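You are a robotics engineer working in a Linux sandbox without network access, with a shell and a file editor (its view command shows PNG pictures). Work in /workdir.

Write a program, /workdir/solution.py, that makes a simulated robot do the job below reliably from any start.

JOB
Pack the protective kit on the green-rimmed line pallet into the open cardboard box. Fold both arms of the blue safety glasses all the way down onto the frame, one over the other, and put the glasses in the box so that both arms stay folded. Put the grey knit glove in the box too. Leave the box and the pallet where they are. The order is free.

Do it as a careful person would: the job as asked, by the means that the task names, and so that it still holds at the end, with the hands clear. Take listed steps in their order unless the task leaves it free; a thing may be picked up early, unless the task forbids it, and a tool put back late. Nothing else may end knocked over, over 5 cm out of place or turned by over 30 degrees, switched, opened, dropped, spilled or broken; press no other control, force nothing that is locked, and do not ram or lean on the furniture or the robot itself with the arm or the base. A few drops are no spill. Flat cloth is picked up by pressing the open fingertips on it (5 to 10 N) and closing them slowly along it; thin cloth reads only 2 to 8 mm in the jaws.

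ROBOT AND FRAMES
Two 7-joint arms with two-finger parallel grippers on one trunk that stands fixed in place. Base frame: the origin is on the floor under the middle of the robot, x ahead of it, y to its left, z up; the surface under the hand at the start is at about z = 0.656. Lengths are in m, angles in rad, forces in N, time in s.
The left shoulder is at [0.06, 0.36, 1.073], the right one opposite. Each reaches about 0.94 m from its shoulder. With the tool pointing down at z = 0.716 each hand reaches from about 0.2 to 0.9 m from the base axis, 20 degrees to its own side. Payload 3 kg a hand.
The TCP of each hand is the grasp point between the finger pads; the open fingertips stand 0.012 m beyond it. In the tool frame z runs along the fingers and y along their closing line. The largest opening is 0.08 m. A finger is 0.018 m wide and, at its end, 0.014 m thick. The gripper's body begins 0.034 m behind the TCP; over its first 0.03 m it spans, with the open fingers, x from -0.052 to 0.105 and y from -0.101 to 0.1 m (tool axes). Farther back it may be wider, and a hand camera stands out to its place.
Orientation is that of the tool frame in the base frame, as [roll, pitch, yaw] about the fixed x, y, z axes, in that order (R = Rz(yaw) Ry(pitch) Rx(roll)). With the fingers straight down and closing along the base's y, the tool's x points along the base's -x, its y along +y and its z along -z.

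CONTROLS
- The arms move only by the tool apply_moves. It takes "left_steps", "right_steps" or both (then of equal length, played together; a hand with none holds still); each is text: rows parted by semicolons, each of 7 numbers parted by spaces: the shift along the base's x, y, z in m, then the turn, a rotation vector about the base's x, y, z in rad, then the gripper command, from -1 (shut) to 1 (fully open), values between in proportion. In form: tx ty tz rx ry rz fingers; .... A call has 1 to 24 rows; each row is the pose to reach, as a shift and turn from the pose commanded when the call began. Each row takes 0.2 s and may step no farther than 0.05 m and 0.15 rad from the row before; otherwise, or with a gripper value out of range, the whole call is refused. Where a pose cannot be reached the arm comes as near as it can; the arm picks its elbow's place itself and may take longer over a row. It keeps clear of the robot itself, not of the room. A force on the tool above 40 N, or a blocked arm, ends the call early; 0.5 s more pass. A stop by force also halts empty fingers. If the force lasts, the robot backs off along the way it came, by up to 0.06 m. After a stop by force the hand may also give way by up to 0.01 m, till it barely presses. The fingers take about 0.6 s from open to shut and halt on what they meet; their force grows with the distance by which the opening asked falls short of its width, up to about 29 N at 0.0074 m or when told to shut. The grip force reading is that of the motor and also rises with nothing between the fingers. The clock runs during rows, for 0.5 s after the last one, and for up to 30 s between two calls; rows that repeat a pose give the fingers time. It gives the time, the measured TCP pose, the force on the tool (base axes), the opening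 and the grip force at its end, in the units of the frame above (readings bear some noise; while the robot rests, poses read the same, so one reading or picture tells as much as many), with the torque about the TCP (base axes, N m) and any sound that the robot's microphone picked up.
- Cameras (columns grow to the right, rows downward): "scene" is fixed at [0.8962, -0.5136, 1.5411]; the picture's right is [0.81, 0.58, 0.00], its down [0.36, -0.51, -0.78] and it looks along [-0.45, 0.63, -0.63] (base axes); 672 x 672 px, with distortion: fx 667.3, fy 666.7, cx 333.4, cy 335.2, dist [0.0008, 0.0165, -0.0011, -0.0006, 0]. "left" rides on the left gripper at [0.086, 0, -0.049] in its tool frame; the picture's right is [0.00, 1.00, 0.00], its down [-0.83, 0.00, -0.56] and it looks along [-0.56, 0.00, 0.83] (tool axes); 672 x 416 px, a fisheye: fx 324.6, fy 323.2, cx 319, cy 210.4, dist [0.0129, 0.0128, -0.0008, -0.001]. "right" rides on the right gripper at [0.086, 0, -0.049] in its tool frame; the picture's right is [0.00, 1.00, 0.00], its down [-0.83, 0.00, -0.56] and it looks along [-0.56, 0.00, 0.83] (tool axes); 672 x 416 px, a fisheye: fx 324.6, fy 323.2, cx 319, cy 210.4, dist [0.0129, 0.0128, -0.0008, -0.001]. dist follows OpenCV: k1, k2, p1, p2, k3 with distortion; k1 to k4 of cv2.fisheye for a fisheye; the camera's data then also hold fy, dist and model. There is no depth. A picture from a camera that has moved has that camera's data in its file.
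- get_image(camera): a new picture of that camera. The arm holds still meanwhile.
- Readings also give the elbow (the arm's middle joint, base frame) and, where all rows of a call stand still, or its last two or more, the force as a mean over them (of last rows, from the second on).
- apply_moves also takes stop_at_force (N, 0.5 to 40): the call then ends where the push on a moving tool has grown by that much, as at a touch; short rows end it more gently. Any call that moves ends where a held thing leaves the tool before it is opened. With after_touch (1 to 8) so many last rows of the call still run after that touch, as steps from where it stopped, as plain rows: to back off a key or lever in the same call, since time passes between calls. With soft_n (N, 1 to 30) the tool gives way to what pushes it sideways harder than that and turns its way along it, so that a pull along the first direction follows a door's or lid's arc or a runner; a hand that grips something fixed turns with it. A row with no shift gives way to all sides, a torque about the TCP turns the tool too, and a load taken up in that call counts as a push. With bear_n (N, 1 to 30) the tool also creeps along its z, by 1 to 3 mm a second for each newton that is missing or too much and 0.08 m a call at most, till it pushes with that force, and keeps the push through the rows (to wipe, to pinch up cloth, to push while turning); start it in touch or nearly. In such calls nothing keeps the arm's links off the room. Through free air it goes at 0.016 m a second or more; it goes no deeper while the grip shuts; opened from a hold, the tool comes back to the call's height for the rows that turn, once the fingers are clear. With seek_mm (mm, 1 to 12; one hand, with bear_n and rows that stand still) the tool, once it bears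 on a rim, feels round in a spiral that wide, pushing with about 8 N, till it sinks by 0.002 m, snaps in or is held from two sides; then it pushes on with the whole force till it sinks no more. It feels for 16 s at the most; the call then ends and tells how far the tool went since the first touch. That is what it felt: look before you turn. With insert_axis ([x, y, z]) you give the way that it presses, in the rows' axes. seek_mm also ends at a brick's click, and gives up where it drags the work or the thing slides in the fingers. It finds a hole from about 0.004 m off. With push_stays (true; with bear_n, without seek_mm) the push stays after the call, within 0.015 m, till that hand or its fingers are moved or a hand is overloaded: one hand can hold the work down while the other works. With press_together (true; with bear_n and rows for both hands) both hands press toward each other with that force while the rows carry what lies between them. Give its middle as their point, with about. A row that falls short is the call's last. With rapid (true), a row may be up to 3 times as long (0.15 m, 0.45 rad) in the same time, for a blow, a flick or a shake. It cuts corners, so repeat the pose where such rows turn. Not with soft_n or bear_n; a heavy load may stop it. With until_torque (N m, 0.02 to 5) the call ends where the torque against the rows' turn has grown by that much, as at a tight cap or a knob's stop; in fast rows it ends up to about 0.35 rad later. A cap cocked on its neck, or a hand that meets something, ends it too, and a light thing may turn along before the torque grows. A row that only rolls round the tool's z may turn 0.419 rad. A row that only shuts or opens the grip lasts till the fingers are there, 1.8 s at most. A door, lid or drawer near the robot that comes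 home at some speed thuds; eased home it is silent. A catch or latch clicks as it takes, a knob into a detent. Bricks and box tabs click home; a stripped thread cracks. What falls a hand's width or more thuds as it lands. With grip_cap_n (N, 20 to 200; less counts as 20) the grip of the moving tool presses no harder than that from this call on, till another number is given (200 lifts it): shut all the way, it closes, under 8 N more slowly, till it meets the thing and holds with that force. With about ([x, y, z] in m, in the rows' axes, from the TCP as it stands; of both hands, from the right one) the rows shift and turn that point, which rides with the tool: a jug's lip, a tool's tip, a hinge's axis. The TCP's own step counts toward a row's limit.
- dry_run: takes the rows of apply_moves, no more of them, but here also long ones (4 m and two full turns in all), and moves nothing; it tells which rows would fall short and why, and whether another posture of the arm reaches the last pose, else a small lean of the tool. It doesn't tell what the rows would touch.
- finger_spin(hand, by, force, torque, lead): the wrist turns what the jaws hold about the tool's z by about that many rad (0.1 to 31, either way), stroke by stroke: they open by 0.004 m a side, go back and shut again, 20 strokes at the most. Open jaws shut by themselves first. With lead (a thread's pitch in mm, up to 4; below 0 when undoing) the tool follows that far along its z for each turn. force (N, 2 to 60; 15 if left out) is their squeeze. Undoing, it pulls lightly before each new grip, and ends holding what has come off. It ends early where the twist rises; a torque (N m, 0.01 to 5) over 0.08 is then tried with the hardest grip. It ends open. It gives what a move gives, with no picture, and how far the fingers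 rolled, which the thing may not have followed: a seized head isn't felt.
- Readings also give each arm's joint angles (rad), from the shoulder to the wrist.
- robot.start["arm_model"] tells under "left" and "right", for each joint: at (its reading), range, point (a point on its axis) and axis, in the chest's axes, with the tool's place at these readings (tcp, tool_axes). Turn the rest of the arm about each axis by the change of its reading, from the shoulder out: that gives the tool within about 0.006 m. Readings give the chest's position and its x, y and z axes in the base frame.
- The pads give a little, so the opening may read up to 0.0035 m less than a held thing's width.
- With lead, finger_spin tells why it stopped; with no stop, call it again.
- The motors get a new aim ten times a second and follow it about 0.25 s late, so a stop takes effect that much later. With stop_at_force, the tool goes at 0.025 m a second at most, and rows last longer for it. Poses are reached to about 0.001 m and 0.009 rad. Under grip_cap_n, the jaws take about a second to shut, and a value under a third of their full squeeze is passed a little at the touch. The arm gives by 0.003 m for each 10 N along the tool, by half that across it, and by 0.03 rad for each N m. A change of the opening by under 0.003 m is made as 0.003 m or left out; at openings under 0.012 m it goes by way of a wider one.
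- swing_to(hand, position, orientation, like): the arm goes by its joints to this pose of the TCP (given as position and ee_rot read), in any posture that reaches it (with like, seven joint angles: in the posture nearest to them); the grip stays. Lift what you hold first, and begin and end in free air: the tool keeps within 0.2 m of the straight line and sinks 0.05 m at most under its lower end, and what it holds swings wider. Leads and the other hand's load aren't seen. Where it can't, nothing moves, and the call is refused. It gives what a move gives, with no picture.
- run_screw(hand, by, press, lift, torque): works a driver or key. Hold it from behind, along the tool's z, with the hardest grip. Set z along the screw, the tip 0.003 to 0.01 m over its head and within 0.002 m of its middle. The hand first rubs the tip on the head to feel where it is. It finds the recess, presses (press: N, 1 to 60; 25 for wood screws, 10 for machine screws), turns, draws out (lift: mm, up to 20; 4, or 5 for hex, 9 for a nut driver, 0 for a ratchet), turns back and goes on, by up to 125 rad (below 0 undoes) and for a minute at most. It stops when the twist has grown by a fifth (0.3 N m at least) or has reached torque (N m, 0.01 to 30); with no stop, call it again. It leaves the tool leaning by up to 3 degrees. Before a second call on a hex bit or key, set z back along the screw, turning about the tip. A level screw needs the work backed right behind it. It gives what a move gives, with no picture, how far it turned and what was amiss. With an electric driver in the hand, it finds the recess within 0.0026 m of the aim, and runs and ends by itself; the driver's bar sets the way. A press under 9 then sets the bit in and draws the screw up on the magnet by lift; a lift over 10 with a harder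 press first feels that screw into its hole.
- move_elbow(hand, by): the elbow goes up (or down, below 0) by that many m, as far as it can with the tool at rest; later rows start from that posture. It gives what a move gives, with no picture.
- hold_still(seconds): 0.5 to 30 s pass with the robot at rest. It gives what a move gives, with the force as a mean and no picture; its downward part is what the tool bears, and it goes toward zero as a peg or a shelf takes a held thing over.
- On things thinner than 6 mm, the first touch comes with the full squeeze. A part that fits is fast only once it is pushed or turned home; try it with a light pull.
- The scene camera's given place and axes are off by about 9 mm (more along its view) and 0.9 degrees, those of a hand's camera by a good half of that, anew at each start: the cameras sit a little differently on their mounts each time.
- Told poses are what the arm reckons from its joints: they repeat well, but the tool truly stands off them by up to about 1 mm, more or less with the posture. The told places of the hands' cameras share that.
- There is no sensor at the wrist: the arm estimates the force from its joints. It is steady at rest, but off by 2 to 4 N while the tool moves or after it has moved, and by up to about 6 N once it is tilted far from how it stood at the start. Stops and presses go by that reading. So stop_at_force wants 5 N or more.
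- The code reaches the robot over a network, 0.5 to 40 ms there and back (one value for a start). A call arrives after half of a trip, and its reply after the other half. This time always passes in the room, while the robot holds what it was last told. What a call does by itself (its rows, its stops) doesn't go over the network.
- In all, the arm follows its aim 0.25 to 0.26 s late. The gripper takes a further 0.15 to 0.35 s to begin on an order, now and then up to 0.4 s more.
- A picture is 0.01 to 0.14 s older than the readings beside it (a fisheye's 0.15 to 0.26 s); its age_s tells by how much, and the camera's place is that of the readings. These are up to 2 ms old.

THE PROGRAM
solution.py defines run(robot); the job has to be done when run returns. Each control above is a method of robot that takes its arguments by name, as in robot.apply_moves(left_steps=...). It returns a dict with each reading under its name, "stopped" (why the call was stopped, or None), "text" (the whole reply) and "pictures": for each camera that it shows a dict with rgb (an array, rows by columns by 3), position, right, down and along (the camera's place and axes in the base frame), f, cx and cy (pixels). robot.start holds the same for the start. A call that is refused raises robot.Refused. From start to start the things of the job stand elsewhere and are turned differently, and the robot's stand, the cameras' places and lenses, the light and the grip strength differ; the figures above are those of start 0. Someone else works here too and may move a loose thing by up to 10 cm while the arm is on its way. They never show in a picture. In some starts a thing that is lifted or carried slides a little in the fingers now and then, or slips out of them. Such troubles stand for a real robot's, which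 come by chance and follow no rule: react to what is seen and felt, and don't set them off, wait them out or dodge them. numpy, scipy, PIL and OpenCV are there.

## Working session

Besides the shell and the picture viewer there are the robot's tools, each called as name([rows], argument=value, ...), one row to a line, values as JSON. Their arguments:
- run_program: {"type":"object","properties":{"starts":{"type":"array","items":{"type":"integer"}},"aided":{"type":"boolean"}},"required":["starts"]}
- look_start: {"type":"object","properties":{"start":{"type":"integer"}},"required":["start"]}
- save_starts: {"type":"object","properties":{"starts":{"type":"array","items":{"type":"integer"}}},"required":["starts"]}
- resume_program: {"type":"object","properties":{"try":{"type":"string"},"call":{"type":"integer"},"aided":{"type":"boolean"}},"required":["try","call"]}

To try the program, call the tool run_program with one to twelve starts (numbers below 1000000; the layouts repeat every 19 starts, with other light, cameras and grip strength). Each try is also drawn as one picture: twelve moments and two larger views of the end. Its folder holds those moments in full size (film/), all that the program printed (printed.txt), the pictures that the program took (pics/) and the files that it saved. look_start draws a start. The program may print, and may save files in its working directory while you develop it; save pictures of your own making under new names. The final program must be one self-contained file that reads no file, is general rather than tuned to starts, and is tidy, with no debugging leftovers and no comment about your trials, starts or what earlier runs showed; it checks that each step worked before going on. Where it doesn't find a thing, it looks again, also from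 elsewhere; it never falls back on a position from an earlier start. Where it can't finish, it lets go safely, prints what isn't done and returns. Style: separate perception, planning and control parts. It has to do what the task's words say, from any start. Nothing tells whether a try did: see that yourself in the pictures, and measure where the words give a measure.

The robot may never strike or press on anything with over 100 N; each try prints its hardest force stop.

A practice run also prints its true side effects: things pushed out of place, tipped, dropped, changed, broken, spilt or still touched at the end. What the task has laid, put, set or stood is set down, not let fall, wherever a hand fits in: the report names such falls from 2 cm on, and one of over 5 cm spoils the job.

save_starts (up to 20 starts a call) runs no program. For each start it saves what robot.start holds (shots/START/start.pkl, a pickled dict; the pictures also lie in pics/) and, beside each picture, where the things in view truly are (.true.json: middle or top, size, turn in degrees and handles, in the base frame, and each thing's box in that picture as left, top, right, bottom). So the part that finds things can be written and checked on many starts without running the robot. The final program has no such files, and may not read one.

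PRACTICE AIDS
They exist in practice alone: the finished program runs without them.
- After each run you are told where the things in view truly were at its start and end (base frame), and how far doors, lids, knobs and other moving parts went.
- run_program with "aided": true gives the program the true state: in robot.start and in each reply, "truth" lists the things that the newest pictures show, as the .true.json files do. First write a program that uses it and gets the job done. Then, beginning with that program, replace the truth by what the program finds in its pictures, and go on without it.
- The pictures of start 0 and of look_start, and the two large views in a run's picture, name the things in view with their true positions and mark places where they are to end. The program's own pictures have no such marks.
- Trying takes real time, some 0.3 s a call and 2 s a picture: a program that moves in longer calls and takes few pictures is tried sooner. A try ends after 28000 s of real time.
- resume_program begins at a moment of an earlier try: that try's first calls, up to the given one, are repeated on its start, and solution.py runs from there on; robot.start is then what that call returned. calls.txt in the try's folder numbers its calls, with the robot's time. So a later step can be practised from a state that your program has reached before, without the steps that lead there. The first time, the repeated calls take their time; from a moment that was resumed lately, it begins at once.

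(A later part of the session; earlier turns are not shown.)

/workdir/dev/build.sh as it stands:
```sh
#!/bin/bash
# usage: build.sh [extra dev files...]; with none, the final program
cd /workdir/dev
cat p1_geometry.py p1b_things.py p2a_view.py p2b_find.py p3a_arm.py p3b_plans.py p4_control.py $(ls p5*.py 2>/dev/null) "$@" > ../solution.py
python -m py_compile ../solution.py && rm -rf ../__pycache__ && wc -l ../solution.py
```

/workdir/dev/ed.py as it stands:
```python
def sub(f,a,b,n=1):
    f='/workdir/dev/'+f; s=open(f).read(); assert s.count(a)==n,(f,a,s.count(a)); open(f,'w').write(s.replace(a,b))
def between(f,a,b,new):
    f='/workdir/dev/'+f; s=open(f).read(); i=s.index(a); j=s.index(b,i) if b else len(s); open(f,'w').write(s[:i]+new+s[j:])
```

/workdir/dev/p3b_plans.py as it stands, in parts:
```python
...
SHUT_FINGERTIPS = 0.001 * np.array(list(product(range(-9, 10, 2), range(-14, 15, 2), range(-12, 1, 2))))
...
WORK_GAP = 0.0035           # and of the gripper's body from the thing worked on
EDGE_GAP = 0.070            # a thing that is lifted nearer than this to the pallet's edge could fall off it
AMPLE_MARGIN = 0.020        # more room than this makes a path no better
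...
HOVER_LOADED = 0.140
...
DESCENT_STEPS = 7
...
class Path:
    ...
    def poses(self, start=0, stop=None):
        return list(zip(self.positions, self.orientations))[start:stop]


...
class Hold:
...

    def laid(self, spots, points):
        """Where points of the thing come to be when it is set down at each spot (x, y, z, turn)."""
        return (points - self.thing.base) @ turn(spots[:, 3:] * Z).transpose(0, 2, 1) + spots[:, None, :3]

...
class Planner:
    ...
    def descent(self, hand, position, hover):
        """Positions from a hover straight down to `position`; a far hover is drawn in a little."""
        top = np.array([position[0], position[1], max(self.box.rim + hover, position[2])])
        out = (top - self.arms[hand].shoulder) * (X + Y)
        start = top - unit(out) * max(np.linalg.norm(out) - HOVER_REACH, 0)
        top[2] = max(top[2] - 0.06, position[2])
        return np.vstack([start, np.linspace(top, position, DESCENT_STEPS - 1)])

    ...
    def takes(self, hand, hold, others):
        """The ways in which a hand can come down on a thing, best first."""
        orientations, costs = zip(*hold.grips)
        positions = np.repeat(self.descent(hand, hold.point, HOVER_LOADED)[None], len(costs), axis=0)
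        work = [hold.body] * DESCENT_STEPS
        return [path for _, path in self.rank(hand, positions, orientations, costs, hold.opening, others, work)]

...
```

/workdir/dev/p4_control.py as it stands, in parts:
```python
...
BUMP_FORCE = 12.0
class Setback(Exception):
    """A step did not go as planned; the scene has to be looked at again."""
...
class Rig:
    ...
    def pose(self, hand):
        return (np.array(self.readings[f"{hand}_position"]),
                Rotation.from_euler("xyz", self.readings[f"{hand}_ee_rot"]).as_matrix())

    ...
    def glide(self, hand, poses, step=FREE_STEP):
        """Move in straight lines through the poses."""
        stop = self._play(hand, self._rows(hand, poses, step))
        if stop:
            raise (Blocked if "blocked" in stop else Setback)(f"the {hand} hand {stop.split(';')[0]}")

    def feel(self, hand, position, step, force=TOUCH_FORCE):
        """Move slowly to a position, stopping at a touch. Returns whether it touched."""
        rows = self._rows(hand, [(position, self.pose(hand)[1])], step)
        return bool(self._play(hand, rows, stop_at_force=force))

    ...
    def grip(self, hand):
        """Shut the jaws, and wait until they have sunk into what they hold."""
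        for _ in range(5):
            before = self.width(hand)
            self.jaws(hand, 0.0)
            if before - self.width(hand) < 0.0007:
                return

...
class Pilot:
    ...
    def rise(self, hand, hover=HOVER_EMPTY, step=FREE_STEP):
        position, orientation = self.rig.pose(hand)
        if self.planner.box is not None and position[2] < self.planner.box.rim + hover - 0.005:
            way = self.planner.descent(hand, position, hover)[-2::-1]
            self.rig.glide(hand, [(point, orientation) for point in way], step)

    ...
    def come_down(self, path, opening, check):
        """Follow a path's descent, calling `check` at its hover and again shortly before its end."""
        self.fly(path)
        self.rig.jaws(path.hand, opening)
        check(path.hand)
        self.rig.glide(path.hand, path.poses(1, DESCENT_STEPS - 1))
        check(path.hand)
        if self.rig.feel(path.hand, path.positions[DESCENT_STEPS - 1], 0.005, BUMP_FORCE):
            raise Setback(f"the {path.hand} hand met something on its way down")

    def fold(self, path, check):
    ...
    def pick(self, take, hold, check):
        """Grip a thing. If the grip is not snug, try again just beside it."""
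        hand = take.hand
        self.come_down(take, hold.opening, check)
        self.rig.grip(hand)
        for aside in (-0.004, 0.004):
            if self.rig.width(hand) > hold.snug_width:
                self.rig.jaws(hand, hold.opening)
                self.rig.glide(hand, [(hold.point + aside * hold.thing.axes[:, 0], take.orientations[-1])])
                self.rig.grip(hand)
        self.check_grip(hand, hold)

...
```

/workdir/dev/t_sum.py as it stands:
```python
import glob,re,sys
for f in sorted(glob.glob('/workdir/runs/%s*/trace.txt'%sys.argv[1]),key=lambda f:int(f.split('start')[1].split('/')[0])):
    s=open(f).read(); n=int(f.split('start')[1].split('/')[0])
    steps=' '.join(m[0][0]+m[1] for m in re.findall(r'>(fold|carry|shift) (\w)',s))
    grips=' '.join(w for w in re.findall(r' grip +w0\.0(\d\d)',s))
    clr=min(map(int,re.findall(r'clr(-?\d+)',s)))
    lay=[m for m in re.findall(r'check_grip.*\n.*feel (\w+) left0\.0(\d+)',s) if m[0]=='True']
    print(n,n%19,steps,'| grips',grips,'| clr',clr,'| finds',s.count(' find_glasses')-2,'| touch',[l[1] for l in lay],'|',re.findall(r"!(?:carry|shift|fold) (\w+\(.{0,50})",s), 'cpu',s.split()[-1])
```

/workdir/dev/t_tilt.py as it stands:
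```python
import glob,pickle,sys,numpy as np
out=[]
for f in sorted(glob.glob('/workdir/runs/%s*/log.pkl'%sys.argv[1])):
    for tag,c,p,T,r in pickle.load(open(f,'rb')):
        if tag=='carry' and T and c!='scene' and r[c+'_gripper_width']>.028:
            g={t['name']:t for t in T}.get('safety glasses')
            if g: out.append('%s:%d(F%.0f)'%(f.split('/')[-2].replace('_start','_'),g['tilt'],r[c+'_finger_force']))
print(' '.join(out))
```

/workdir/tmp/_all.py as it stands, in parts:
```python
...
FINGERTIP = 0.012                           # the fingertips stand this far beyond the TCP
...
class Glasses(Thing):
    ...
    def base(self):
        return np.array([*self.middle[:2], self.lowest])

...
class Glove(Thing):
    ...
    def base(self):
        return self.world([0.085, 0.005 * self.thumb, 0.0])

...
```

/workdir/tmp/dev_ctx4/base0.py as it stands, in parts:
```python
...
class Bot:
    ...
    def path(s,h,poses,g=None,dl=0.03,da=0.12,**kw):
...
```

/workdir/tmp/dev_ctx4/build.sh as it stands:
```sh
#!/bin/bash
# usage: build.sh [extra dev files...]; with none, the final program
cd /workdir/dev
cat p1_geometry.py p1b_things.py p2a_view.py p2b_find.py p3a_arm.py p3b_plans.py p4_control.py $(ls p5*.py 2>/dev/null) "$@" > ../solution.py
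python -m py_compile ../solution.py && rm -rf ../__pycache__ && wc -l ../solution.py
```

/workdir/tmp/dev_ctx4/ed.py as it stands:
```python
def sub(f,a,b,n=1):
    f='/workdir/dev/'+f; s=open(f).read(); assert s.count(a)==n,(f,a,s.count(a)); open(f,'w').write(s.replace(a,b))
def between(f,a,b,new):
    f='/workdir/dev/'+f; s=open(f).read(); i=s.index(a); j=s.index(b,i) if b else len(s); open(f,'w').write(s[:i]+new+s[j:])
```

```bash
cd /workdir/dev && python - <<'E'
from ed import *
sub('p3b_plans.py','''EDGE_GAP = 0.070 ''','''GROUND_GAP = 0.0015         # least height of a fingertip over the pallet
EDGE_GAP = 0.070 ''')
sub('p3b_plans.py','''    def laid(self, spots, points):
''','''    def point_for(self, grip):
        """The TCP's place for a grip: raised a little if a leaning fingertip would scrape the ground."""
        lowest = self.point[2] + ((SHUT_FINGERTIPS + Z * FINGERTIP) @ grip[2]).min()
        return self.point + Z * max(self.thing.base[2] + GROUND_GAP - lowest, 0)

    def laid(self, spots, points):
''')
sub('p3b_plans.py','''        positions = np.repeat(self.descent(hand, hold.point, HOVER_LOADED)[None], len(costs), axis=0)
''','''        positions = np.array([self.descent(hand, hold.point_for(grip), HOVER_LOADED) for grip in orientations])
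''')
sub('p4_control.py','''        if self.rig.feel(path.hand, path.positions[DESCENT_STEPS - 1], 0.005, BUMP_FORCE):
            raise Setback(f"the {path.hand} hand met something on its way down")
''','''        end, orientation = path.poses()[DESCENT_STEPS - 1]
        if self.rig.feel(path.hand, end + 0.003 * Z, 0.005, BUMP_FORCE):
            raise Setback(f"the {path.hand} hand met something on its way down")
        if self.rig.feel(path.hand, end, 0.001):                # the ground is a little higher than measured
            self.rig.glide(path.hand, [(self.rig.pose(path.hand)[0] + GROUND_GAP * Z, orientation)])
''')
sub('p4_control.py','''        self.rig.grip(hand)
        for aside in (-0.004, 0.004):
''','''        position, orientation = self.rig.pose(hand)
        self.rig.grip(hand)
        for aside in (-0.004, 0.004):
''')
sub('p4_control.py','''[(hold.point + aside * hold.thing.axes[:, 0], take.orientations[-1])]''','''[(position + aside * hold.thing.axes[:, 0], orientation)]''')
E
sed -n '/def come_down/,/def holds/p' p4_control.py; python t_plan.py | cut -c1-130; cd .. && dev/build.sh x_log.py x_trace.py
```

```text
    def come_down(self, path, opening, check):
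        """Follow a path's descent, calling `check` at its hover and again shortly before its end."""
        self.fly(path)
        self.rig.jaws(path.hand, opening)
        check(path.hand)
        self.rig.glide(path.hand, path.poses(1, DESCENT_STEPS - 1))
        check(path.hand)
        end, orientation = path.poses()[DESCENT_STEPS - 1]
        if self.rig.feel(path.hand, end + 0.003 * Z, 0.005, BUMP_FORCE):
            raise Setback(f"the {path.hand} hand met something on its way down")
        if self.rig.feel(path.hand, end, 0.001):                # the ground is a little higher than measured
            self.rig.glide(path.hand, [(self.rig.pose(path.hand)[0] + GROUND_GAP * Z, orientation)])

    def fold(self, path, check):
        """Sweep an arm of the glasses down and press it lightly. Returns whether its stop was felt."""
        self.come_down(path, 0.0, check)
        sweep = path.poses(DESCENT_STEPS, DESCENT_STEPS + SWEEP_STEPS)
        end, orientation = sweep.pop()
        self.rig.glide(path.hand, sweep + [(end + 0.003 * Z, orientation)], NEAR_STEP)
        felt = self.rig.feel(path.hand, end - 0.008 * Z, 0.0005, SEAT_FORCE)
        self.rig.glide(path.hand, [(end + 0.02 * Z, orientation)], NEAR_STEP)
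        self.rise(path.hand)
        return felt

    def pick(self, take, hold, check):
        """Grip a thing. If the grip is not snug, try again just beside it."""
        hand = take.hand
        self.come_down(take, hold.opening, check)
        position, orientation = self.rig.pose(hand)
        self.rig.grip(hand)
        for aside in (-0.004, 0.004):
            if self.rig.width(hand) > hold.snug_width:
                self.rig.jaws(hand, hold.opening)
                self.rig.glide(hand, [(position + aside * hold.thing.axes[:, 0], orientation)])
                self.rig.grip(hand)
        self.check_grip(hand, hold)

    def holds(self, hand, hold):
 0 fold r 17r  1 / r-11r 20 | glasses r-11r 16R e137 | glove l -0l  9 t 4.2 1.7 0.3
 1 fold r 17r 20 / l 11l 20 | glasses l -6l  8R e93 | glove FAIL SHIFT wr 12r 87 then l 20l 10 t 4.6 1.4 1.8
 2 fold r 10r 18 / r 17r 13 | glasses r-17r 22R e92 | glove r 20r 11 t 3.7 3.1 0.5
 3 fold r 17r  3 / r  6r 18 | glasses l 10l-58L e137 | glove FAIL SHIFT wr 20r 95 then l 20l-62 t 3.9 0.9 2.0
 4 fold l 14 / r -3l 14 | glasses r 13r 24L e89 | glove r 12r 10 t 4.5 3.3 0.5
 5 fold r  3r 18 / r 17r  0 | glasses l-12l 13R e153 | glove FAIL SHIFT fr 20r 85 then l 20l  8 t 4.2 1.7 1.8
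 6 fold r 17r 20 / l 17l 16 | glasses l -6l  5R e110 | glove FAIL SHIFT wr  8r 80 then l 19l  8 t 5.1 1.8 1.5
 7 fold l 17l 20 / l 17l 17 | glasses l 10l 22L e79 | glove r 12r 10 t 5.3 2.3 0.3
 8 fold r 17r 20 / l 17l 16 | glasses r 10r 16L e97 | glove r 20r  4 t 5.2 3.4 0.4
 9 fold r 17r 17 / l 17l 20 | glasses l 10l 14L e79 | glove r  9r  4 t 5.3 3.4 0.1
10 fold  / r 17r -1 | glasses l -6l  7R e89 | glove r 15r -6 t 4.0 2.1 0.3
11 SHIFT r -2r 75 fold r 17r 20 / r 17r 20 | glasses l 10l 18L e95 | glove r 18r  5 t 6.7 4.6 0.5
12 fold r-10r 12 / r 10r-10 | glasses l -6l 25R e196 | glove l 20l  8 t 3.6 2.9 0.6
13 fold r 17r  9 / r  4r 20 | glasses l-12l -1R e130 | glove r 12r-11 t 4.3 1.9 0.2
14 fold r 17r 16 / l 17l 17 | glasses r 10r 21L e86 | glove r 20r  4 t 5.2 3.6 0.3
15 fold r 17r 20 / l 16l 18 | glasses l  3l -9L e83 | glove r  5r-12 t 5.0 2.2 0.1
16 fold l 17l 20 / l 17l 20 | glasses l 10l 20L e107 | glove l 20l 12 t 5.6 3.4 0.5
17 SHIFT r -0r 83 fold l 17l 17 / r 17r 18 | glasses l 10l 18L e82 | glove l 20l  5 t 6.9 3.7 0.4
18 fold r 17r 20 / l 17l 20 | glasses l 10l -6L e160 | glove FAIL SHIFT wr  2r 89 then l 12l  3 t 5.2 1.5 2.0
1967 ../solution.py
```

run_program(starts=[96,89,120,123,124,132], aided=true)

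```text
start 96: the program ran to its end; ended at 290 s after 170 calls; force stops 0; side effects: none; picture: runs/035_start96/film.png
truly, at the start (base frame, m): glasses left arm middle [0.467, -0.288, 0.82], turned to 0.0 degrees (shut 0.0, open 88.0); glasses right arm middle [0.534, -0.161, 0.82], turned to 0.0 degrees (shut 0.0, open 88.0); safety glasses middle [0.513, -0.232, 0.74], turned 59.0 degrees; open carton top [0.647, 0.195, 0.726], turned -85.0 degrees; knit glove middle [0.688, -0.153, 0.733]; open cardboard box middle [0.644, 0.193, 0.84], turned -85.0 degrees
truly, at the end (base frame, m): glasses left arm middle [0.621, 0.092, 0.769], turned to 88.0 degrees (shut 0.0, open 88.0); glasses right arm middle [0.637, 0.113, 0.769], turned to 88.0 degrees (shut 0.0, open 88.0); safety glasses middle [0.637, 0.09, 0.746], turned 33.0 degrees; open carton top [0.647, 0.195, 0.726], turned -85.0 degrees; knit glove middle [0.613, 0.255, 0.739]; open cardboard box middle [0.644, 0.193, 0.84], turned -85.0 degrees
truly, parts that move: glasses left arm turns from 0 (shut) to 88 (open) degrees: 0 at the start, 0 to 88 on the way, 88 at the end; glasses right arm turns from 0 (shut) to 88 (open) degrees: 0 at the start, 0 to 88 on the way, 88 at the end; first pallet turntable turns from 0 (shut) to 360 (open) degrees: 0 at the start, 0 to 0.1 on the way, 0.1 at the end; conveyor roller turns from 0 (shut) to 360 (open) degrees: 0 at the start, -0.2 to 0 on the way, -0.2 at the end; conveyor roller turns from 0 (shut) to 360 (open) degrees: 0 at the start, -0.2 to 0 on the way, -0.2 at the end; conveyor roller turns from 0 (shut) to 360 (open) degrees: 0 at the start, 0 to 0 on the way, 0 at the end; conveyor roller turns from 0 (shut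) to 360 (open) degrees: 0 at the start, -0.2 to 0 on the way, -0.2 at the end; conveyor roller turns from 0 (shut) to 360 (open) degrees: 0 at the start, 0 to 0 on the way, 0 at the end
The glasses are folded and packed, and so is the glove.

start 89: the program ran to its end; ended at 223 s after 125 calls; force stops 0; side effects: none; picture: runs/035_start89/film.png
truly, at the start (base frame, m): glasses left arm middle [0.459, -0.26, 0.82], turned to 0.0 degrees (shut 0.0, open 88.0); glasses right arm middle [0.507, -0.124, 0.82], turned to 0.0 degrees (shut 0.0, open 88.0); safety glasses middle [0.497, -0.198, 0.74], turned 67.0 degrees; open carton top [0.663, 0.19, 0.726], turned -155.0 degrees; knit glove middle [0.688, -0.153, 0.733]; open cardboard box middle [0.66, 0.192, 0.84], turned -155.0 degrees
truly, at the end (base frame, m): glasses left arm middle [0.755, 0.261, 0.769], turned to 88.0 degrees (shut 0.0, open 88.0); glasses right arm middle [0.76, 0.235, 0.769], turned to 88.0 degrees (shut 0.0, open 88.0); safety glasses middle [0.742, 0.249, 0.746], turned -96.0 degrees; open carton top [0.663, 0.19, 0.726], turned -155.0 degrees; knit glove middle [0.641, 0.15, 0.739]; open cardboard box middle [0.66, 0.192, 0.84], turned -155.0 degrees
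truly, parts that move: glasses left arm turns from 0 (shut) to 88 (open) degrees: 0 at the start, 0 to 88 on the way, 88 at the end; glasses right arm turns from 0 (shut) to 88 (open) degrees: 0 at the start, 0 to 88 on the way, 88 at the end; first pallet turntable turns from 0 (shut) to 360 (open) degrees: 0 at the start, 0 to 0 on the way, 0 at the end; conveyor roller turns from 0 (shut) to 360 (open) degrees: 0 at the start, 0 to 0 on the way, 0 at the end; conveyor roller turns from 0 (shut) to 360 (open) degrees: 0 at the start, 0 to 0.1 on the way, 0 at the end; conveyor roller turns from 0 (shut) to 360 (open) degrees: 0 at the start, 0 to 0.1 on the way, 0 at the end; conveyor roller turns from 0 (shut) to 360 (open) degrees: 0 at the start, 0 to 0.1 on the way, 0 at the end; conveyor roller turns from 0 (shut) to 360 (open) degrees: 0 at the start, 0 to 0 on the way, 0 at the end
The glasses are folded and packed, and so is the glove.

start 120: the program ran to its end; ended at 277 s after 159 calls; force stops 0; side effects: none; picture: runs/035_start120/film.png
truly, at the start (base frame, m): glasses left arm middle [0.63, -0.212, 0.82], turned to 0.0 degrees (shut 0.0, open 88.0); glasses right arm middle [0.489, -0.183, 0.82], turned to 0.0 degrees (shut 0.0, open 88.0); safety glasses middle [0.563, -0.183, 0.74], turned 166.0 degrees; open carton top [0.761, 0.136, 0.726], turned -179.0 degrees; knit glove middle [0.738, -0.153, 0.733]; open cardboard box middle [0.759, 0.139, 0.84], turned -179.0 degrees
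truly, at the end (base frame, m): glasses left arm middle [0.663, 0.118, 0.769], turned to 88.0 degrees (shut 0.0, open 88.0); glasses right arm middle [0.681, 0.137, 0.769], turned to 88.0 degrees (shut 0.0, open 88.0); safety glasses middle [0.679, 0.114, 0.746], turned 29.0 degrees; open carton top [0.761, 0.136, 0.726], turned -179.0 degrees; knit glove middle [0.819, 0.108, 0.739]; open cardboard box middle [0.759, 0.139, 0.84], turned -179.0 degrees
truly, parts that move: glasses left arm turns from 0 (shut) to 88 (open) degrees: 0 at the start, 0 to 88 on the way, 88 at the end; glasses right arm turns from 0 (shut) to 88 (open) degrees: 0 at the start, 0 to 88 on the way, 88 at the end; first pallet turntable turns from 0 (shut) to 360 (open) degrees: 0 at the start, 0 to 0 on the way, 0 at the end; conveyor roller turns from 0 (shut) to 360 (open) degrees: 0 at the start, 0 to 0.1 on the way, 0.1 at the end; conveyor roller turns from 0 (shut) to 360 (open) degrees: 0 at the start, 0 to 0.1 on the way, 0.1 at the end; conveyor roller turns from 0 (shut) to 360 (open) degrees: 0 at the start, 0 to 0.1 on the way, 0 at the end; conveyor roller turns from 0 (shut) to 360 (open) degrees: 0 at the start, 0 to 0.1 on the way, 0.1 at the end; conveyor roller turns from 0 (shut) to 360 (open) degrees: 0 at the start, 0 to 0 on the way, 0 at the end
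The glasses are folded and packed, and so is the glove.

start 123: the program ran to its end; ended at 222 s after 125 calls; force stops 0; side effects: none; picture: runs/035_start123/film.png
truly, at the start (base frame, m): glasses left arm middle [0.571, -0.2, 0.82], turned to 0.0 degrees (shut 0.0, open 88.0); glasses right arm middle [0.451, -0.28, 0.82], turned to 0.0 degrees (shut 0.0, open 88.0); safety glasses middle [0.503, -0.227, 0.74], turned -150.0 degrees; open carton top [0.448, 0.129, 0.726], turned 3.0 degrees; knit glove middle [0.688, -0.153, 0.733]; open cardboard box middle [0.45, 0.126, 0.84], turned 3.0 degrees
truly, at the end (base frame, m): glasses left arm middle [0.535, 0.148, 0.769], turned to 88.0 degrees (shut 0.0, open 88.0); glasses right arm middle [0.538, 0.174, 0.769], turned to 88.0 degrees (shut 0.0, open 88.0); safety glasses middle [0.551, 0.155, 0.746], turned 65.0 degrees; open carton top [0.448, 0.129, 0.726], turned 3.0 degrees; knit glove middle [0.43, 0.156, 0.739]; open cardboard box middle [0.45, 0.126, 0.84], turned 3.0 degrees
truly, parts that move: glasses left arm turns from 0 (shut) to 88 (open) degrees: 0 at the start, 0 to 88 on the way, 88 at the end; glasses right arm turns from 0 (shut) to 88 (open) degrees: 0 at the start, 0 to 88 on the way, 88 at the end; conveyor roller turns from 0 (shut) to 360 (open) degrees: 0 at the start, 0 to 0.1 on the way, 0 at the end; conveyor roller turns from 0 (shut) to 360 (open) degrees: 0 at the start, 0 to 0.1 on the way, 0 at the end; first pallet turntable turns from 0 (shut) to 360 (open) degrees: 0 at the start, 0 to 0 on the way, 0 at the end; conveyor roller turns from 0 (shut) to 360 (open) degrees: 0 at the start, 0 to 0 on the way, 0 at the end; conveyor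 roller turns from 0 (shut) to 360 (open) degrees: 0 at the start, 0 to 0 on the way, 0 at the end; second core drill carriage lock turns from 0 (shut) to 180 (open) degrees: 0 at the start, 0 to 0 on the way, 0 at the end
The glasses are folded and packed, and so is the glove.

start 124: the program ran to its end; ended at 290 s after 162 calls; force stops 0; side effects: none; picture: runs/035_start124/film.png
truly, at the start (base frame, m): glasses left arm middle [0.52, -0.118, 0.82], turned to 0.0 degrees (shut 0.0, open 88.0); glasses right arm middle [0.517, -0.262, 0.82], turned to 0.0 degrees (shut 0.0, open 88.0); safety glasses middle [0.504, -0.189, 0.74], turned -94.0 degrees; open carton top [0.648, 0.109, 0.726], turned -7.0 degrees; knit glove middle [0.688, -0.203, 0.733]; open cardboard box middle [0.65, 0.106, 0.84], turned -7.0 degrees
truly, at the end (base frame, m): glasses left arm middle [0.569, 0.072, 0.769], turned to 88.0 degrees (shut 0.0, open 88.0); glasses right arm middle [0.578, 0.096, 0.769], turned to 88.0 degrees (shut 0.0, open 88.0); safety glasses middle [0.586, 0.074, 0.746], turned 51.0 degrees; open carton top [0.648, 0.109, 0.726], turned -7.0 degrees; knit glove middle [0.708, 0.086, 0.739]; open cardboard box middle [0.65, 0.106, 0.84], turned -7.0 degrees; second core drill carriage lock middle [0.554, 0.808, 1.094], turned to 0.0 degrees (shut 0.0, open 180.0); second core drill switch middle [0.682, 0.813, 1.236], turned to -25.0 degrees (shut -25.0, open 25.0)
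truly, parts that move: glasses left arm turns from 0 (shut) to 88 (open) degrees: 0 at the start, 0 to 88 on the way, 88 at the end; glasses right arm turns from 0 (shut) to 88 (open) degrees: 0 at the start, 0 to 88 on the way, 88 at the end; second core drill carriage lock turns from 0 (shut) to 180 (open) degrees: 0 at the start, 0 to 0 on the way, 0 at the end; second core drill switch turns from -25 (shut) to 25 (open) degrees: -25 at the start, -25 to -25 on the way, -25 at the end; first pallet turntable turns from 0 (shut) to 360 (open) degrees: 0 at the start, 0 to 0 on the way, -0 at the end; conveyor roller turns from 0 (shut) to 360 (open) degrees: 0 at the start, 0 to 0 on the way, 0 at the end; conveyor roller turns from 0 (shut) to 360 (open) degrees: 0 at the start, 0 to 0 on the way, 0 at the end; conveyor roller turns from 0 (shut) to 360 (open) degrees: 0 at the start, 0 to 0 on the way, 0 at the end
The glasses are folded and packed, and so is the glove.

start 132: the program ran to its end; ended at 288 s after 161 calls; force stops 0; side effects: none; picture: runs/035_start132/film.png
truly, at the start (base frame, m): glasses left arm middle [0.468, -0.085, 0.82], turned to 0.0 degrees (shut 0.0, open 88.0); glasses right arm middle [0.342, -0.016, 0.82], turned to 0.0 degrees (shut 0.0, open 88.0); safety glasses middle [0.413, -0.038, 0.74], turned 148.0 degrees; open carton top [0.741, 0.155, 0.726], turned 100.0 degrees; knit glove middle [0.688, -0.203, 0.733]; open cardboard box middle [0.743, 0.158, 0.84], turned 100.0 degrees
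truly, at the end (base frame, m): glasses left arm middle [0.712, 0.236, 0.769], turned to 88.0 degrees (shut 0.0, open 88.0); glasses right arm middle [0.685, 0.236, 0.769], turned to 88.0 degrees (shut 0.0, open 88.0); safety glasses middle [0.703, 0.251, 0.746], turned 162.0 degrees; open carton top [0.741, 0.155, 0.726], turned 100.0 degrees; knit glove middle [0.724, 0.083, 0.739]; open cardboard box middle [0.743, 0.158, 0.84], turned 100.0 degrees; second core drill carriage lock middle [0.554, 0.808, 1.094], turned to 0.0 degrees (shut 0.0, open 180.0); second core drill switch middle [0.682, 0.813, 1.236], turned to -25.0 degrees (shut -25.0, open 25.0)
truly, parts that move: glasses left arm turns from 0 (shut) to 88 (open) degrees: 0 at the start, 0 to 88 on the way, 88 at the end; glasses right arm turns from 0 (shut) to 88 (open) degrees: 0 at the start, 0 to 88 on the way, 88 at the end; second core drill carriage lock turns from 0 (shut) to 180 (open) degrees: 0 at the start, 0 to 0 on the way, 0 at the end; second core drill switch turns from -25 (shut) to 25 (open) degrees: -25 at the start, -25 to -25 on the way, -25 at the end; first pallet turntable turns from 0 (shut) to 360 (open) degrees: 0 at the start, 0 to 0 on the way, -0 at the end; conveyor roller turns from 0 (shut) to 360 (open) degrees: 0 at the start, 0 to 0.1 on the way, 0.1 at the end; conveyor roller turns from 0 (shut) to 360 (open) degrees: 0 at the start, 0 to 0.1 on the way, 0.1 at the end; conveyor roller turns from 0 (shut) to 360 (open) degrees: 0 at the start, 0 to 0.1 on the way, 0.1 at the end
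The glasses are folded and packed, and so is the glove.
```

```bash
cd /workdir && python dev/t_sum.py 035; python dev/t_sum.py 034; grep -h "feel True" runs/035*/trace.txt | awk '{print $5}' | sort | uniq -c; python dev/t_tilt.py 035
```

```text
89 13 fr fr cl cr | grips 37 08 | clr 10 | finds 0 | touch [] | [] cpu 16
96 1 fr fr cl sr cl | grips 37 15 15 07 16 08 | clr 19 | finds 0 | touch [] | [] cpu 19
120 6 fr fr cl sr cl | grips 37 08 07 | clr 21 | finds 0 | touch [] | [] cpu 20
123 9 fr fr cl cr | grips 37 07 | clr 17 | finds 0 | touch [] | [] cpu 21
124 10 fr fr cl sr cl | grips 37 07 18 07 | clr 21 | finds 0 | touch [] | [] cpu 18
132 18 fr fr cl sr cl | grips 37 06 14 06 | clr 18 | finds 0 | touch [] | [] cpu 22
89 13 fr fr cl cr cr cr | grips 38 07 | clr 10 | finds 0 | touch [] | ["Setback('the right hand met something on its way down')", "Setback('the right hand met something on its way down')"] cpu 18
95 0 fr fr cr cl | grips 37 07 | clr 12 | finds 0 | touch [] | [] cpu 15
96 1 fr fr cl sr cl | grips 37 07 15 05 | clr 19 | finds 0 | touch [] | [] cpu 19
102 7 fr fl cl cr | grips 37 08 | clr 20 | finds 0 | touch [] | [] cpu 26
104 9 fr fr cl cr | grips 37 06 | clr 18 | finds 0 | touch [] | [] cpu 22
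      1 left0.0078
      1 left0.0081
      1 left0.0084
      2 left0.0085
      2 left0.0086
      1 left0.0089
      1 left0.0090
      1 left0.0091
      1 left0.0092
      1 left0.0094
035_120:1(F29) 035_123:1(F33) 035_124:0(F19) 035_132:1(F34) 035_89:0(F23) 035_96:0(F30)
```

```bash
cd /workdir/dev && python - <<'E'
from ed import *
sub('p4_control.py','for aside in (-0.004, 0.004):','for aside in (-0.004, 0.004, -0.002, 0.002):')
E
cd .. && dev/build.sh && cp solution.py final_v2.py.txt && diff final_v1.py.txt solution.py | grep -c '^>'
```

```text
1879 ../solution.py
45
```

run_program(starts=[133,134,135,136,137,138,139,140,141,142])

```text
start 133: the program ran to its end; ended at 217 s after 123 calls; force stops 0; side effects: none; picture: runs/036_start133/film.png
truly, at the start (base frame, m): glasses left arm middle [0.454, -0.209, 0.82], turned to 0.0 degrees (shut 0.0, open 88.0); glasses right arm middle [0.487, -0.069, 0.82], turned to 0.0 degrees (shut 0.0, open 88.0); safety glasses middle [0.485, -0.143, 0.74], turned 73.0 degrees; open carton top [0.538, 0.222, 0.726], turned 91.0 degrees; knit glove middle [0.688, -0.103, 0.733]; open cardboard box middle [0.541, 0.224, 0.84], turned 91.0 degrees
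truly, at the end (base frame, m): glasses left arm middle [0.502, 0.124, 0.769], turned to 88.0 degrees (shut 0.0, open 88.0); glasses right arm middle [0.521, 0.143, 0.769], turned to 88.0 degrees (shut 0.0, open 88.0); safety glasses middle [0.519, 0.12, 0.746], turned 28.0 degrees; open carton top [0.538, 0.222, 0.726], turned 91.0 degrees; knit glove middle [0.551, 0.284, 0.739]; open cardboard box middle [0.541, 0.224, 0.84], turned 91.0 degrees
truly, parts that move: glasses left arm turns from 0 (shut) to 88 (open) degrees: 0 at the start, 0 to 88 on the way, 88 at the end; glasses right arm turns from 0 (shut) to 88 (open) degrees: 0 at the start, 0 to 88 on the way, 88 at the end; first pallet turntable turns from 0 (shut) to 360 (open) degrees: 0 at the start, 0 to 0 on the way, 0 at the end; conveyor roller turns from 0 (shut) to 360 (open) degrees: 0 at the start, 0 to 0 on the way, 0 at the end; conveyor roller turns from 0 (shut) to 360 (open) degrees: 0 at the start, 0 to 0 on the way, 0 at the end; conveyor roller turns from 0 (shut) to 360 (open) degrees: 0 at the start, 0 to 0 on the way, 0 at the end; conveyor roller turns from 0 (shut) to 360 (open) degrees: 0 at the start, 0 to 0 on the way, 0 at the end; conveyor roller turns from 0 (shut) to 360 (open) degrees: 0 at the start, 0 to 0 on the way, 0 at the end
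The glasses are folded and packed, and so is the glove.

start 134: the program ran to its end; ended at 307 s after 180 calls; force stops 0; side effects: none; picture: runs/036_start134/film.png
truly, at the start (base frame, m): glasses left arm middle [0.467, -0.288, 0.82], turned to 0.0 degrees (shut 0.0, open 88.0); glasses right arm middle [0.534, -0.161, 0.82], turned to 0.0 degrees (shut 0.0, open 88.0); safety glasses middle [0.513, -0.232, 0.74], turned 59.0 degrees; open carton top [0.647, 0.195, 0.726], turned -85.0 degrees; knit glove middle [0.688, -0.153, 0.733]; open cardboard box middle [0.644, 0.193, 0.84], turned -85.0 degrees
truly, at the end (base frame, m): glasses left arm middle [0.619, 0.092, 0.769], turned to 88.0 degrees (shut 0.0, open 88.0); glasses right arm middle [0.636, 0.113, 0.769], turned to 88.0 degrees (shut 0.0, open 88.0); safety glasses middle [0.636, 0.09, 0.746], turned 34.0 degrees; open carton top [0.647, 0.195, 0.726], turned -85.0 degrees; knit glove middle [0.608, 0.255, 0.739]; open cardboard box middle [0.644, 0.193, 0.84], turned -85.0 degrees; second core drill carriage lock middle [0.554, 0.858, 1.094], turned to 0.0 degrees (shut 0.0, open 180.0)
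truly, parts that move: glasses left arm turns from 0 (shut) to 88 (open) degrees: 0 at the start, 0 to 88 on the way, 88 at the end; glasses right arm turns from 0 (shut) to 88 (open) degrees: 0 at the start, 0 to 88 on the way, 88 at the end; second core drill carriage lock turns from 0 (shut) to 180 (open) degrees: 0 at the start, 0 to 0 on the way, 0 at the end; conveyor roller turns from 0 (shut) to 360 (open) degrees: 0 at the start, 0 to 0 on the way, 0 at the end; first pallet turntable turns from 0 (shut) to 360 (open) degrees: 0 at the start, 0 to 0 on the way, 0 at the end; conveyor roller turns from 0 (shut) to 360 (open) degrees: 0 at the start, 0 to 0 on the way, 0 at the end; conveyor roller turns from 0 (shut) to 360 (open) degrees: 0 at the start, 0 to 0 on the way, 0 at the end; conveyor roller turns from 0 (shut) to 360 (open) degrees: 0 at the start, 0 to 0 on the way, 0 at the end
The glasses are folded and packed, and so is the glove.

start 135: the program ran to its end; ended at 212 s after 123 calls; force stops 0; side effects: none; picture: runs/036_start135/film.png
truly, at the start (base frame, m): glasses left arm middle [0.556, -0.048, 0.82], turned to 0.0 degrees (shut 0.0, open 88.0); glasses right arm middle [0.428, -0.115, 0.82], turned to 0.0 degrees (shut 0.0, open 88.0); safety glasses middle [0.486, -0.068, 0.74], turned -156.0 degrees; open carton top [0.511, 0.193, 0.726], turned 8.0 degrees; knit glove middle [0.738, -0.153, 0.733]; open cardboard box middle [0.513, 0.191, 0.84], turned 8.0 degrees
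truly, at the end (base frame, m): glasses left arm middle [0.424, 0.119, 0.769], turned to 88.0 degrees (shut 0.0, open 88.0); glasses right arm middle [0.439, 0.14, 0.769], turned to 88.0 degrees (shut 0.0, open 88.0); safety glasses middle [0.441, 0.117, 0.746], turned 37.0 degrees; open carton top [0.511, 0.193, 0.726], turned 8.0 degrees; knit glove middle [0.597, 0.199, 0.739]; open cardboard box middle [0.513, 0.191, 0.84], turned 8.0 degrees
truly, parts that move: glasses left arm turns from 0 (shut) to 88 (open) degrees: 0 at the start, 0 to 88 on the way, 88 at the end; glasses right arm turns from 0 (shut) to 88 (open) degrees: 0 at the start, 0 to 88 on the way, 88 at the end; first pallet turntable turns from 0 (shut) to 360 (open) degrees: 0 at the start, 0 to 0 on the way, -0 at the end; conveyor roller turns from 0 (shut) to 360 (open) degrees: 0 at the start, 0 to 0.1 on the way, 0 at the end; conveyor roller turns from 0 (shut) to 360 (open) degrees: 0 at the start, 0 to 0.1 on the way, 0.1 at the end; conveyor roller turns from 0 (shut) to 360 (open) degrees: 0 at the start, 0 to 0 on the way, 0 at the end; conveyor roller turns from 0 (shut) to 360 (open) degrees: 0 at the start, 0 to 0.1 on the way, 0.1 at the end; conveyor roller turns from 0 (shut) to 360 (open) degrees: 0 at the start, 0 to 0.1 on the way, 0.1 at the end
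The glasses are folded and packed, and so is the glove.

start 136: the program ran to its end; ended at 332 s after 204 calls; force stops 0; side effects: none; picture: runs/036_start136/film.png
truly, at the start (base frame, m): glasses left arm middle [0.467, -0.077, 0.82], turned to 0.0 degrees (shut 0.0, open 88.0); glasses right arm middle [0.608, -0.105, 0.82], turned to 0.0 degrees (shut 0.0, open 88.0); safety glasses middle [0.534, -0.105, 0.74], turned -14.0 degrees; open carton top [0.798, 0.142, 0.726], turned -176.0 degrees; knit glove middle [0.738, -0.203, 0.733]; open cardboard box middle [0.796, 0.145, 0.84], turned -176.0 degrees
truly, at the end (base frame, m): open carton top [0.798, 0.142, 0.726], turned -176.0 degrees; knit glove middle [0.735, 0.108, 0.77]; open cardboard box middle [0.796, 0.145, 0.84], turned -176.0 degrees; second core drill carriage lock middle [0.604, 0.808, 1.094], turned to 0.0 degrees (shut 0.0, open 180.0)
truly, parts that move: glasses left arm turns from 0 (shut) to 88 (open) degrees: 0 at the start, 0 to 88 on the way, 88 at the end; glasses right arm turns from 0 (shut) to 88 (open) degrees: 0 at the start, 0 to 88 on the way, 88 at the end; second core drill carriage lock turns from 0 (shut) to 180 (open) degrees: 0 at the start, 0 to 0 on the way, 0 at the end; first pallet turntable turns from 0 (shut) to 360 (open) degrees: 0 at the start, 0 to 0 on the way, -0 at the end; conveyor roller turns from 0 (shut) to 360 (open) degrees: 0 at the start, 0 to 0 on the way, -0 at the end; conveyor roller turns from 0 (shut) to 360 (open) degrees: 0 at the start, -0.1 to 0 on the way, -0.1 at the end; conveyor roller turns from 0 (shut) to 360 (open) degrees: 0 at the start, -0.1 to 0 on the way, -0.1 at the end; conveyor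 roller turns from 0 (shut) to 360 (open) degrees: 0 at the start, 0 to 0 on the way, 0 at the end
Not done: the glasses are not seen to be folded; the glasses are not seen in the box.

start 137: the program ran to its end; ended at 430 s after 245 calls; force stops 0; side effects: none; picture: runs/036_start137/film.png
truly, at the start (base frame, m): glasses left arm middle [0.364, -0.162, 0.82], turned to 0.0 degrees (shut 0.0, open 88.0); glasses right arm middle [0.482, -0.08, 0.82], turned to 0.0 degrees (shut 0.0, open 88.0); safety glasses middle [0.431, -0.134, 0.74], turned 31.0 degrees; open carton top [0.51, 0.152, 0.726], turned -170.0 degrees; knit glove middle [0.688, -0.153, 0.733]; open cardboard box middle [0.507, 0.154, 0.84], turned -170.0 degrees
truly, at the end (base frame, m): glasses left arm middle [0.557, 0.157, 0.769], turned to 88.0 degrees (shut 0.0, open 88.0); glasses right arm middle [0.581, 0.145, 0.769], turned to 88.0 degrees (shut 0.0, open 88.0); safety glasses middle [0.558, 0.14, 0.746], turned -45.0 degrees; open carton top [0.51, 0.152, 0.726], turned -170.0 degrees; knit glove middle [0.445, 0.169, 0.739]; open cardboard box middle [0.508, 0.154, 0.84], turned -170.0 degrees
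truly, parts that move: glasses left arm turns from 0 (shut) to 88 (open) degrees: 0 at the start, 0 to 88 on the way, 88 at the end; glasses right arm turns from 0 (shut) to 88 (open) degrees: 0 at the start, 0 to 88 on the way, 88 at the end; first pallet turntable turns from 0 (shut) to 360 (open) degrees: 0 at the start, 0 to 0 on the way, -0 at the end; conveyor roller turns from 0 (shut) to 360 (open) degrees: 0 at the start, 0 to 0 on the way, -0 at the end; conveyor roller turns from 0 (shut) to 360 (open) degrees: 0 at the start, 0 to 0 on the way, -0 at the end; conveyor roller turns from 0 (shut) to 360 (open) degrees: 0 at the start, -0.1 to 0 on the way, -0 at the end; conveyor roller turns from 0 (shut) to 360 (open) degrees: 0 at the start, 0 to 0 on the way, 0 at the end; conveyor roller turns from 0 (shut) to 360 (open) degrees: 0 at the start, -0.1 to 0 on the way, -0 at the end
Looking again: the right hand stopped in row 24 (right hand): the held thing left the tool.
The glasses are folded and packed, and so is the glove.

start 138: the program ran to its end; ended at 294 s after 165 calls; force stops 0; side effects: none; picture: runs/036_start138/film.png
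truly, at the start (base frame, m): glasses left arm middle [0.622, -0.096, 0.82], turned to 0.0 degrees (shut 0.0, open 88.0); glasses right arm middle [0.485, -0.139, 0.82], turned to 0.0 degrees (shut 0.0, open 88.0); safety glasses middle [0.55, -0.103, 0.74], turned -166.0 degrees; open carton top [0.59, 0.152, 0.726], turned 168.0 degrees; knit glove middle [0.738, -0.153, 0.733]; open cardboard box middle [0.589, 0.155, 0.84], turned 168.0 degrees
truly, at the end (base frame, m): glasses left arm middle [0.51, 0.121, 0.769], turned to 88.0 degrees (shut 0.0, open 88.0); glasses right arm middle [0.521, 0.145, 0.769], turned to 88.0 degrees (shut 0.0, open 88.0); safety glasses middle [0.527, 0.122, 0.746], turned 48.0 degrees; open carton top [0.59, 0.152, 0.726], turned 168.0 degrees; knit glove middle [0.651, 0.131, 0.739]; open cardboard box middle [0.589, 0.155, 0.84], turned 168.0 degrees
truly, parts that move: glasses left arm turns from 0 (shut) to 88 (open) degrees: 0 at the start, 0 to 88 on the way, 88 at the end; glasses right arm turns from 0 (shut) to 88 (open) degrees: 0 at the start, 0 to 88 on the way, 88 at the end; first pallet turntable turns from 0 (shut) to 360 (open) degrees: 0 at the start, 0 to 0 on the way, -0 at the end; conveyor roller turns from 0 (shut) to 360 (open) degrees: 0 at the start, 0 to 0 on the way, 0 at the end; conveyor roller turns from 0 (shut) to 360 (open) degrees: 0 at the start, 0 to 0 on the way, 0 at the end; conveyor roller turns from 0 (shut) to 360 (open) degrees: 0 at the start, 0 to 0 on the way, 0 at the end; conveyor roller turns from 0 (shut) to 360 (open) degrees: 0 at the start, 0 to 0 on the way, 0 at the end; conveyor roller turns from 0 (shut) to 360 (open) degrees: 0 at the start, 0 to 0 on the way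, 0 at the end
The glasses are folded and packed, and so is the glove.

start 139: the program ran to its end; ended at 313 s after 179 calls; force stops 0; side effects: none; picture: runs/036_start139/film.png
truly, at the start (base frame, m): glasses left arm middle [0.63, -0.212, 0.82], turned to 0.0 degrees (shut 0.0, open 88.0); glasses right arm middle [0.489, -0.183, 0.82], turned to 0.0 degrees (shut 0.0, open 88.0); safety glasses middle [0.563, -0.183, 0.74], turned 166.0 degrees; open carton top [0.761, 0.136, 0.726], turned -179.0 degrees; knit glove middle [0.738, -0.153, 0.733]; open cardboard box middle [0.759, 0.139, 0.84], turned -179.0 degrees
truly, at the end (base frame, m): glasses left arm middle [0.666, 0.115, 0.769], turned to 88.0 degrees (shut 0.0, open 88.0); glasses right arm middle [0.683, 0.135, 0.769], turned to 88.0 degrees (shut 0.0, open 88.0); safety glasses middle [0.683, 0.112, 0.746], turned 31.0 degrees; open carton top [0.761, 0.136, 0.726], turned -179.0 degrees; knit glove middle [0.824, 0.107, 0.739]; open cardboard box middle [0.759, 0.139, 0.84], turned -179.0 degrees
truly, parts that move: glasses left arm turns from 0 (shut) to 88 (open) degrees: 0 at the start, 0 to 88 on the way, 88 at the end; glasses right arm turns from 0 (shut) to 88 (open) degrees: 0 at the start, 0 to 88 on the way, 88 at the end; first pallet turntable turns from 0 (shut) to 360 (open) degrees: 0 at the start, 0 to 0 on the way, 0 at the end; conveyor roller turns from 0 (shut) to 360 (open) degrees: 0 at the start, 0 to 0.1 on the way, 0.1 at the end; conveyor roller turns from 0 (shut) to 360 (open) degrees: 0 at the start, 0 to 0.1 on the way, 0.1 at the end; conveyor roller turns from 0 (shut) to 360 (open) degrees: 0 at the start, 0 to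 0 on the way, 0 at the end; conveyor roller turns from 0 (shut) to 360 (open) degrees: 0 at the start, 0 to 0.1 on the way, 0.1 at the end; conveyor roller turns from 0 (shut) to 360 (open) degrees: 0 at the start, 0 to 0 on the way, 0 at the end
The glasses are folded and packed, and so is the glove.

start 140: the program ran to its end; ended at 237 s after 126 calls; force stops 0; side effects: none; picture: runs/036_start140/film.png
truly, at the start (base frame, m): glasses left arm middle [0.382, -0.173, 0.82], turned to 0.0 degrees (shut 0.0, open 88.0); glasses right arm middle [0.278, -0.073, 0.82], turned to 0.0 degrees (shut 0.0, open 88.0); safety glasses middle [0.341, -0.113, 0.74], turned 133.0 degrees; open carton top [0.592, 0.152, 0.726], turned -90.0 degrees; knit glove middle [0.688, -0.203, 0.733]; open cardboard box middle [0.589, 0.15, 0.84], turned -90.0 degrees
truly, at the end (base frame, m): glasses left arm middle [0.577, 0.239, 0.769], turned to 88.0 degrees (shut 0.0, open 88.0); glasses right arm middle [0.551, 0.244, 0.769], turned to 88.0 degrees (shut 0.0, open 88.0); safety glasses middle [0.571, 0.255, 0.746], turned 151.0 degrees; open carton top [0.592, 0.152, 0.726], turned -90.0 degrees; knit glove middle [0.564, 0.136, 0.739]; open cardboard box middle [0.589, 0.15, 0.84], turned -90.0 degrees; second core drill carriage lock middle [0.554, 0.808, 1.094], turned to 0.0 degrees (shut 0.0, open 180.0)
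truly, parts that move: glasses left arm turns from 0 (shut) to 88 (open) degrees: 0 at the start, 0 to 88 on the way, 88 at the end; glasses right arm turns from 0 (shut) to 88 (open) degrees: 0 at the start, 0 to 88 on the way, 88 at the end; second core drill carriage lock turns from 0 (shut) to 180 (open) degrees: 0 at the start, 0 to 0 on the way, 0 at the end; first pallet turntable turns from 0 (shut) to 360 (open) degrees: 0 at the start, 0 to 0 on the way, 0 at the end; conveyor roller turns from 0 (shut) to 360 (open) degrees: 0 at the start, 0 to 0.3 on the way, 0.3 at the end; conveyor roller turns from 0 (shut) to 360 (open) degrees: 0 at the start, 0 to 0.3 on the way, 0.3 at the end; conveyor roller turns from 0 (shut) to 360 (open) degrees: 0 at the start, 0 to 0.3 on the way, 0.3 at the end; conveyor roller turns from 0 (shut) to 360 (open) degrees: 0 at the start, 0 to 0 on the way, 0 at the end
The glasses are folded and packed, and so is the glove.

start 141: the program ran to its end; ended at 222 s after 129 calls; force stops 0; side effects: none; picture: runs/036_start141/film.png
truly, at the start (base frame, m): glasses left arm middle [0.601, -0.248, 0.82], turned to 0.0 degrees (shut 0.0, open 88.0); glasses right arm middle [0.458, -0.23, 0.82], turned to 0.0 degrees (shut 0.0, open 88.0); safety glasses middle [0.532, -0.224, 0.74], turned 170.0 degrees; open carton top [0.544, 0.172, 0.726], turned -2.0 degrees; knit glove middle [0.738, -0.203, 0.733]; open cardboard box middle [0.546, 0.169, 0.84], turned -2.0 degrees
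truly, at the end (base frame, m): glasses left arm middle [0.477, 0.165, 0.769], turned to 88.0 degrees (shut 0.0, open 88.0); glasses right arm middle [0.452, 0.157, 0.769], turned to 88.0 degrees (shut 0.0, open 88.0); safety glasses middle [0.465, 0.176, 0.746], turned 179.0 degrees; open carton top [0.544, 0.172, 0.726], turned -2.0 degrees; knit glove middle [0.632, 0.158, 0.739]; open cardboard box middle [0.546, 0.169, 0.84], turned -2.0 degrees
truly, parts that move: glasses left arm turns from 0 (shut) to 88 (open) degrees: 0 at the start, 0 to 88 on the way, 88 at the end; glasses right arm turns from 0 (shut) to 88 (open) degrees: 0 at the start, 0 to 88 on the way, 88 at the end; first pallet turntable turns from 0 (shut) to 360 (open) degrees: 0 at the start, 0 to 0 on the way, -0 at the end; conveyor roller turns from 0 (shut) to 360 (open) degrees: 0 at the start, 0 to 0 on the way, 0 at the end; conveyor roller turns from 0 (shut) to 360 (open) degrees: 0 at the start, 0 to 0.1 on the way, 0.1 at the end; conveyor roller turns from 0 (shut) to 360 (open) degrees: 0 at the start, 0 to 0.1 on the way, 0.1 at the end; conveyor roller turns from 0 (shut) to 360 (open) degrees: 0 at the start, 0 to 0.1 on the way, 0.1 at the end; conveyor roller turns from 0 (shut) to 360 (open) degrees: 0 at the start, 0 to 0 on the way, 0 at the end
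The glasses are folded and packed, and so is the glove.

start 142: the program ran to its end; ended at 221 s after 125 calls; force stops 0; side effects: none; picture: runs/036_start142/film.png
truly, at the start (base frame, m): glasses left arm middle [0.571, -0.2, 0.82], turned to 0.0 degrees (shut 0.0, open 88.0); glasses right arm middle [0.451, -0.28, 0.82], turned to 0.0 degrees (shut 0.0, open 88.0); safety glasses middle [0.503, -0.227, 0.74], turned -150.0 degrees; open carton top [0.448, 0.129, 0.726], turned 3.0 degrees; knit glove middle [0.688, -0.153, 0.733]; open cardboard box middle [0.45, 0.126, 0.84], turned 3.0 degrees
truly, at the end (base frame, m): glasses left arm middle [0.535, 0.148, 0.769], turned to 88.0 degrees (shut 0.0, open 88.0); glasses right arm middle [0.539, 0.174, 0.769], turned to 88.0 degrees (shut 0.0, open 88.0); safety glasses middle [0.551, 0.154, 0.746], turned 64.0 degrees; open carton top [0.448, 0.129, 0.726], turned 3.0 degrees; knit glove middle [0.431, 0.156, 0.739]; open cardboard box middle [0.45, 0.126, 0.84], turned 3.0 degrees
truly, parts that move: glasses left arm turns from 0 (shut) to 88 (open) degrees: 0 at the start, 0 to 88 on the way, 88 at the end; glasses right arm turns from 0 (shut) to 88 (open) degrees: 0 at the start, 0 to 88 on the way, 88 at the end; conveyor roller turns from 0 (shut) to 360 (open) degrees: 0 at the start, 0 to 0.1 on the way, 0.1 at the end; conveyor roller turns from 0 (shut) to 360 (open) degrees: 0 at the start, 0 to 0.1 on the way, 0.1 at the end; first pallet turntable turns from 0 (shut) to 360 (open) degrees: 0 at the start, 0 to 0 on the way, 0 at the end; conveyor roller turns from 0 (shut) to 360 (open) degrees: 0 at the start, 0 to 0 on the way, 0 at the end; conveyor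 roller turns from 0 (shut) to 360 (open) degrees: 0 at the start, 0 to 0 on the way, 0 at the end; second core drill carriage lock turns from 0 (shut) to 180 (open) degrees: 0 at the start, 0 to 0 on the way, 0 at the end
The glasses are folded and packed, and so is the glove.
```

```bash
cd /workdir && ls runs/036_start136/pics | grep png | tr '\n' ' '; ls runs/036_start136/film
```

```text
000_left.png 000_right.png 000_scene.png 006_right.png 011_right.png 015_right.png 022_left.png 026_left.png 031_left.png 036_left.png 042_right.png 047_right.png 051_right.png 064_right.png 069_right.png 073_right.png 085_right.png 090_right.png 094_right.png 106_right.png 112_left.png 115_left.png 125_left.png 136_left.png 140_left.png 144_left.png 159_left.png 170_left.png 174_left.png 178_left.png 183_left.png 187_left.png 190_scene.png 194_left.png 198_left.png 202_left.png 207_right.png 210_right.png 213_right.png 217_left.png 221_left.png 225_left.png 229_left.png 233_left.png 237_left.png 00_0s.png
01_19s.png
02_43s.png
03_67s.png
04_87s.png
05_108s.png
06_139s.png
07_165s.png
08_200s.png
09_236s.png
10_293s.png
11_332s.png
```

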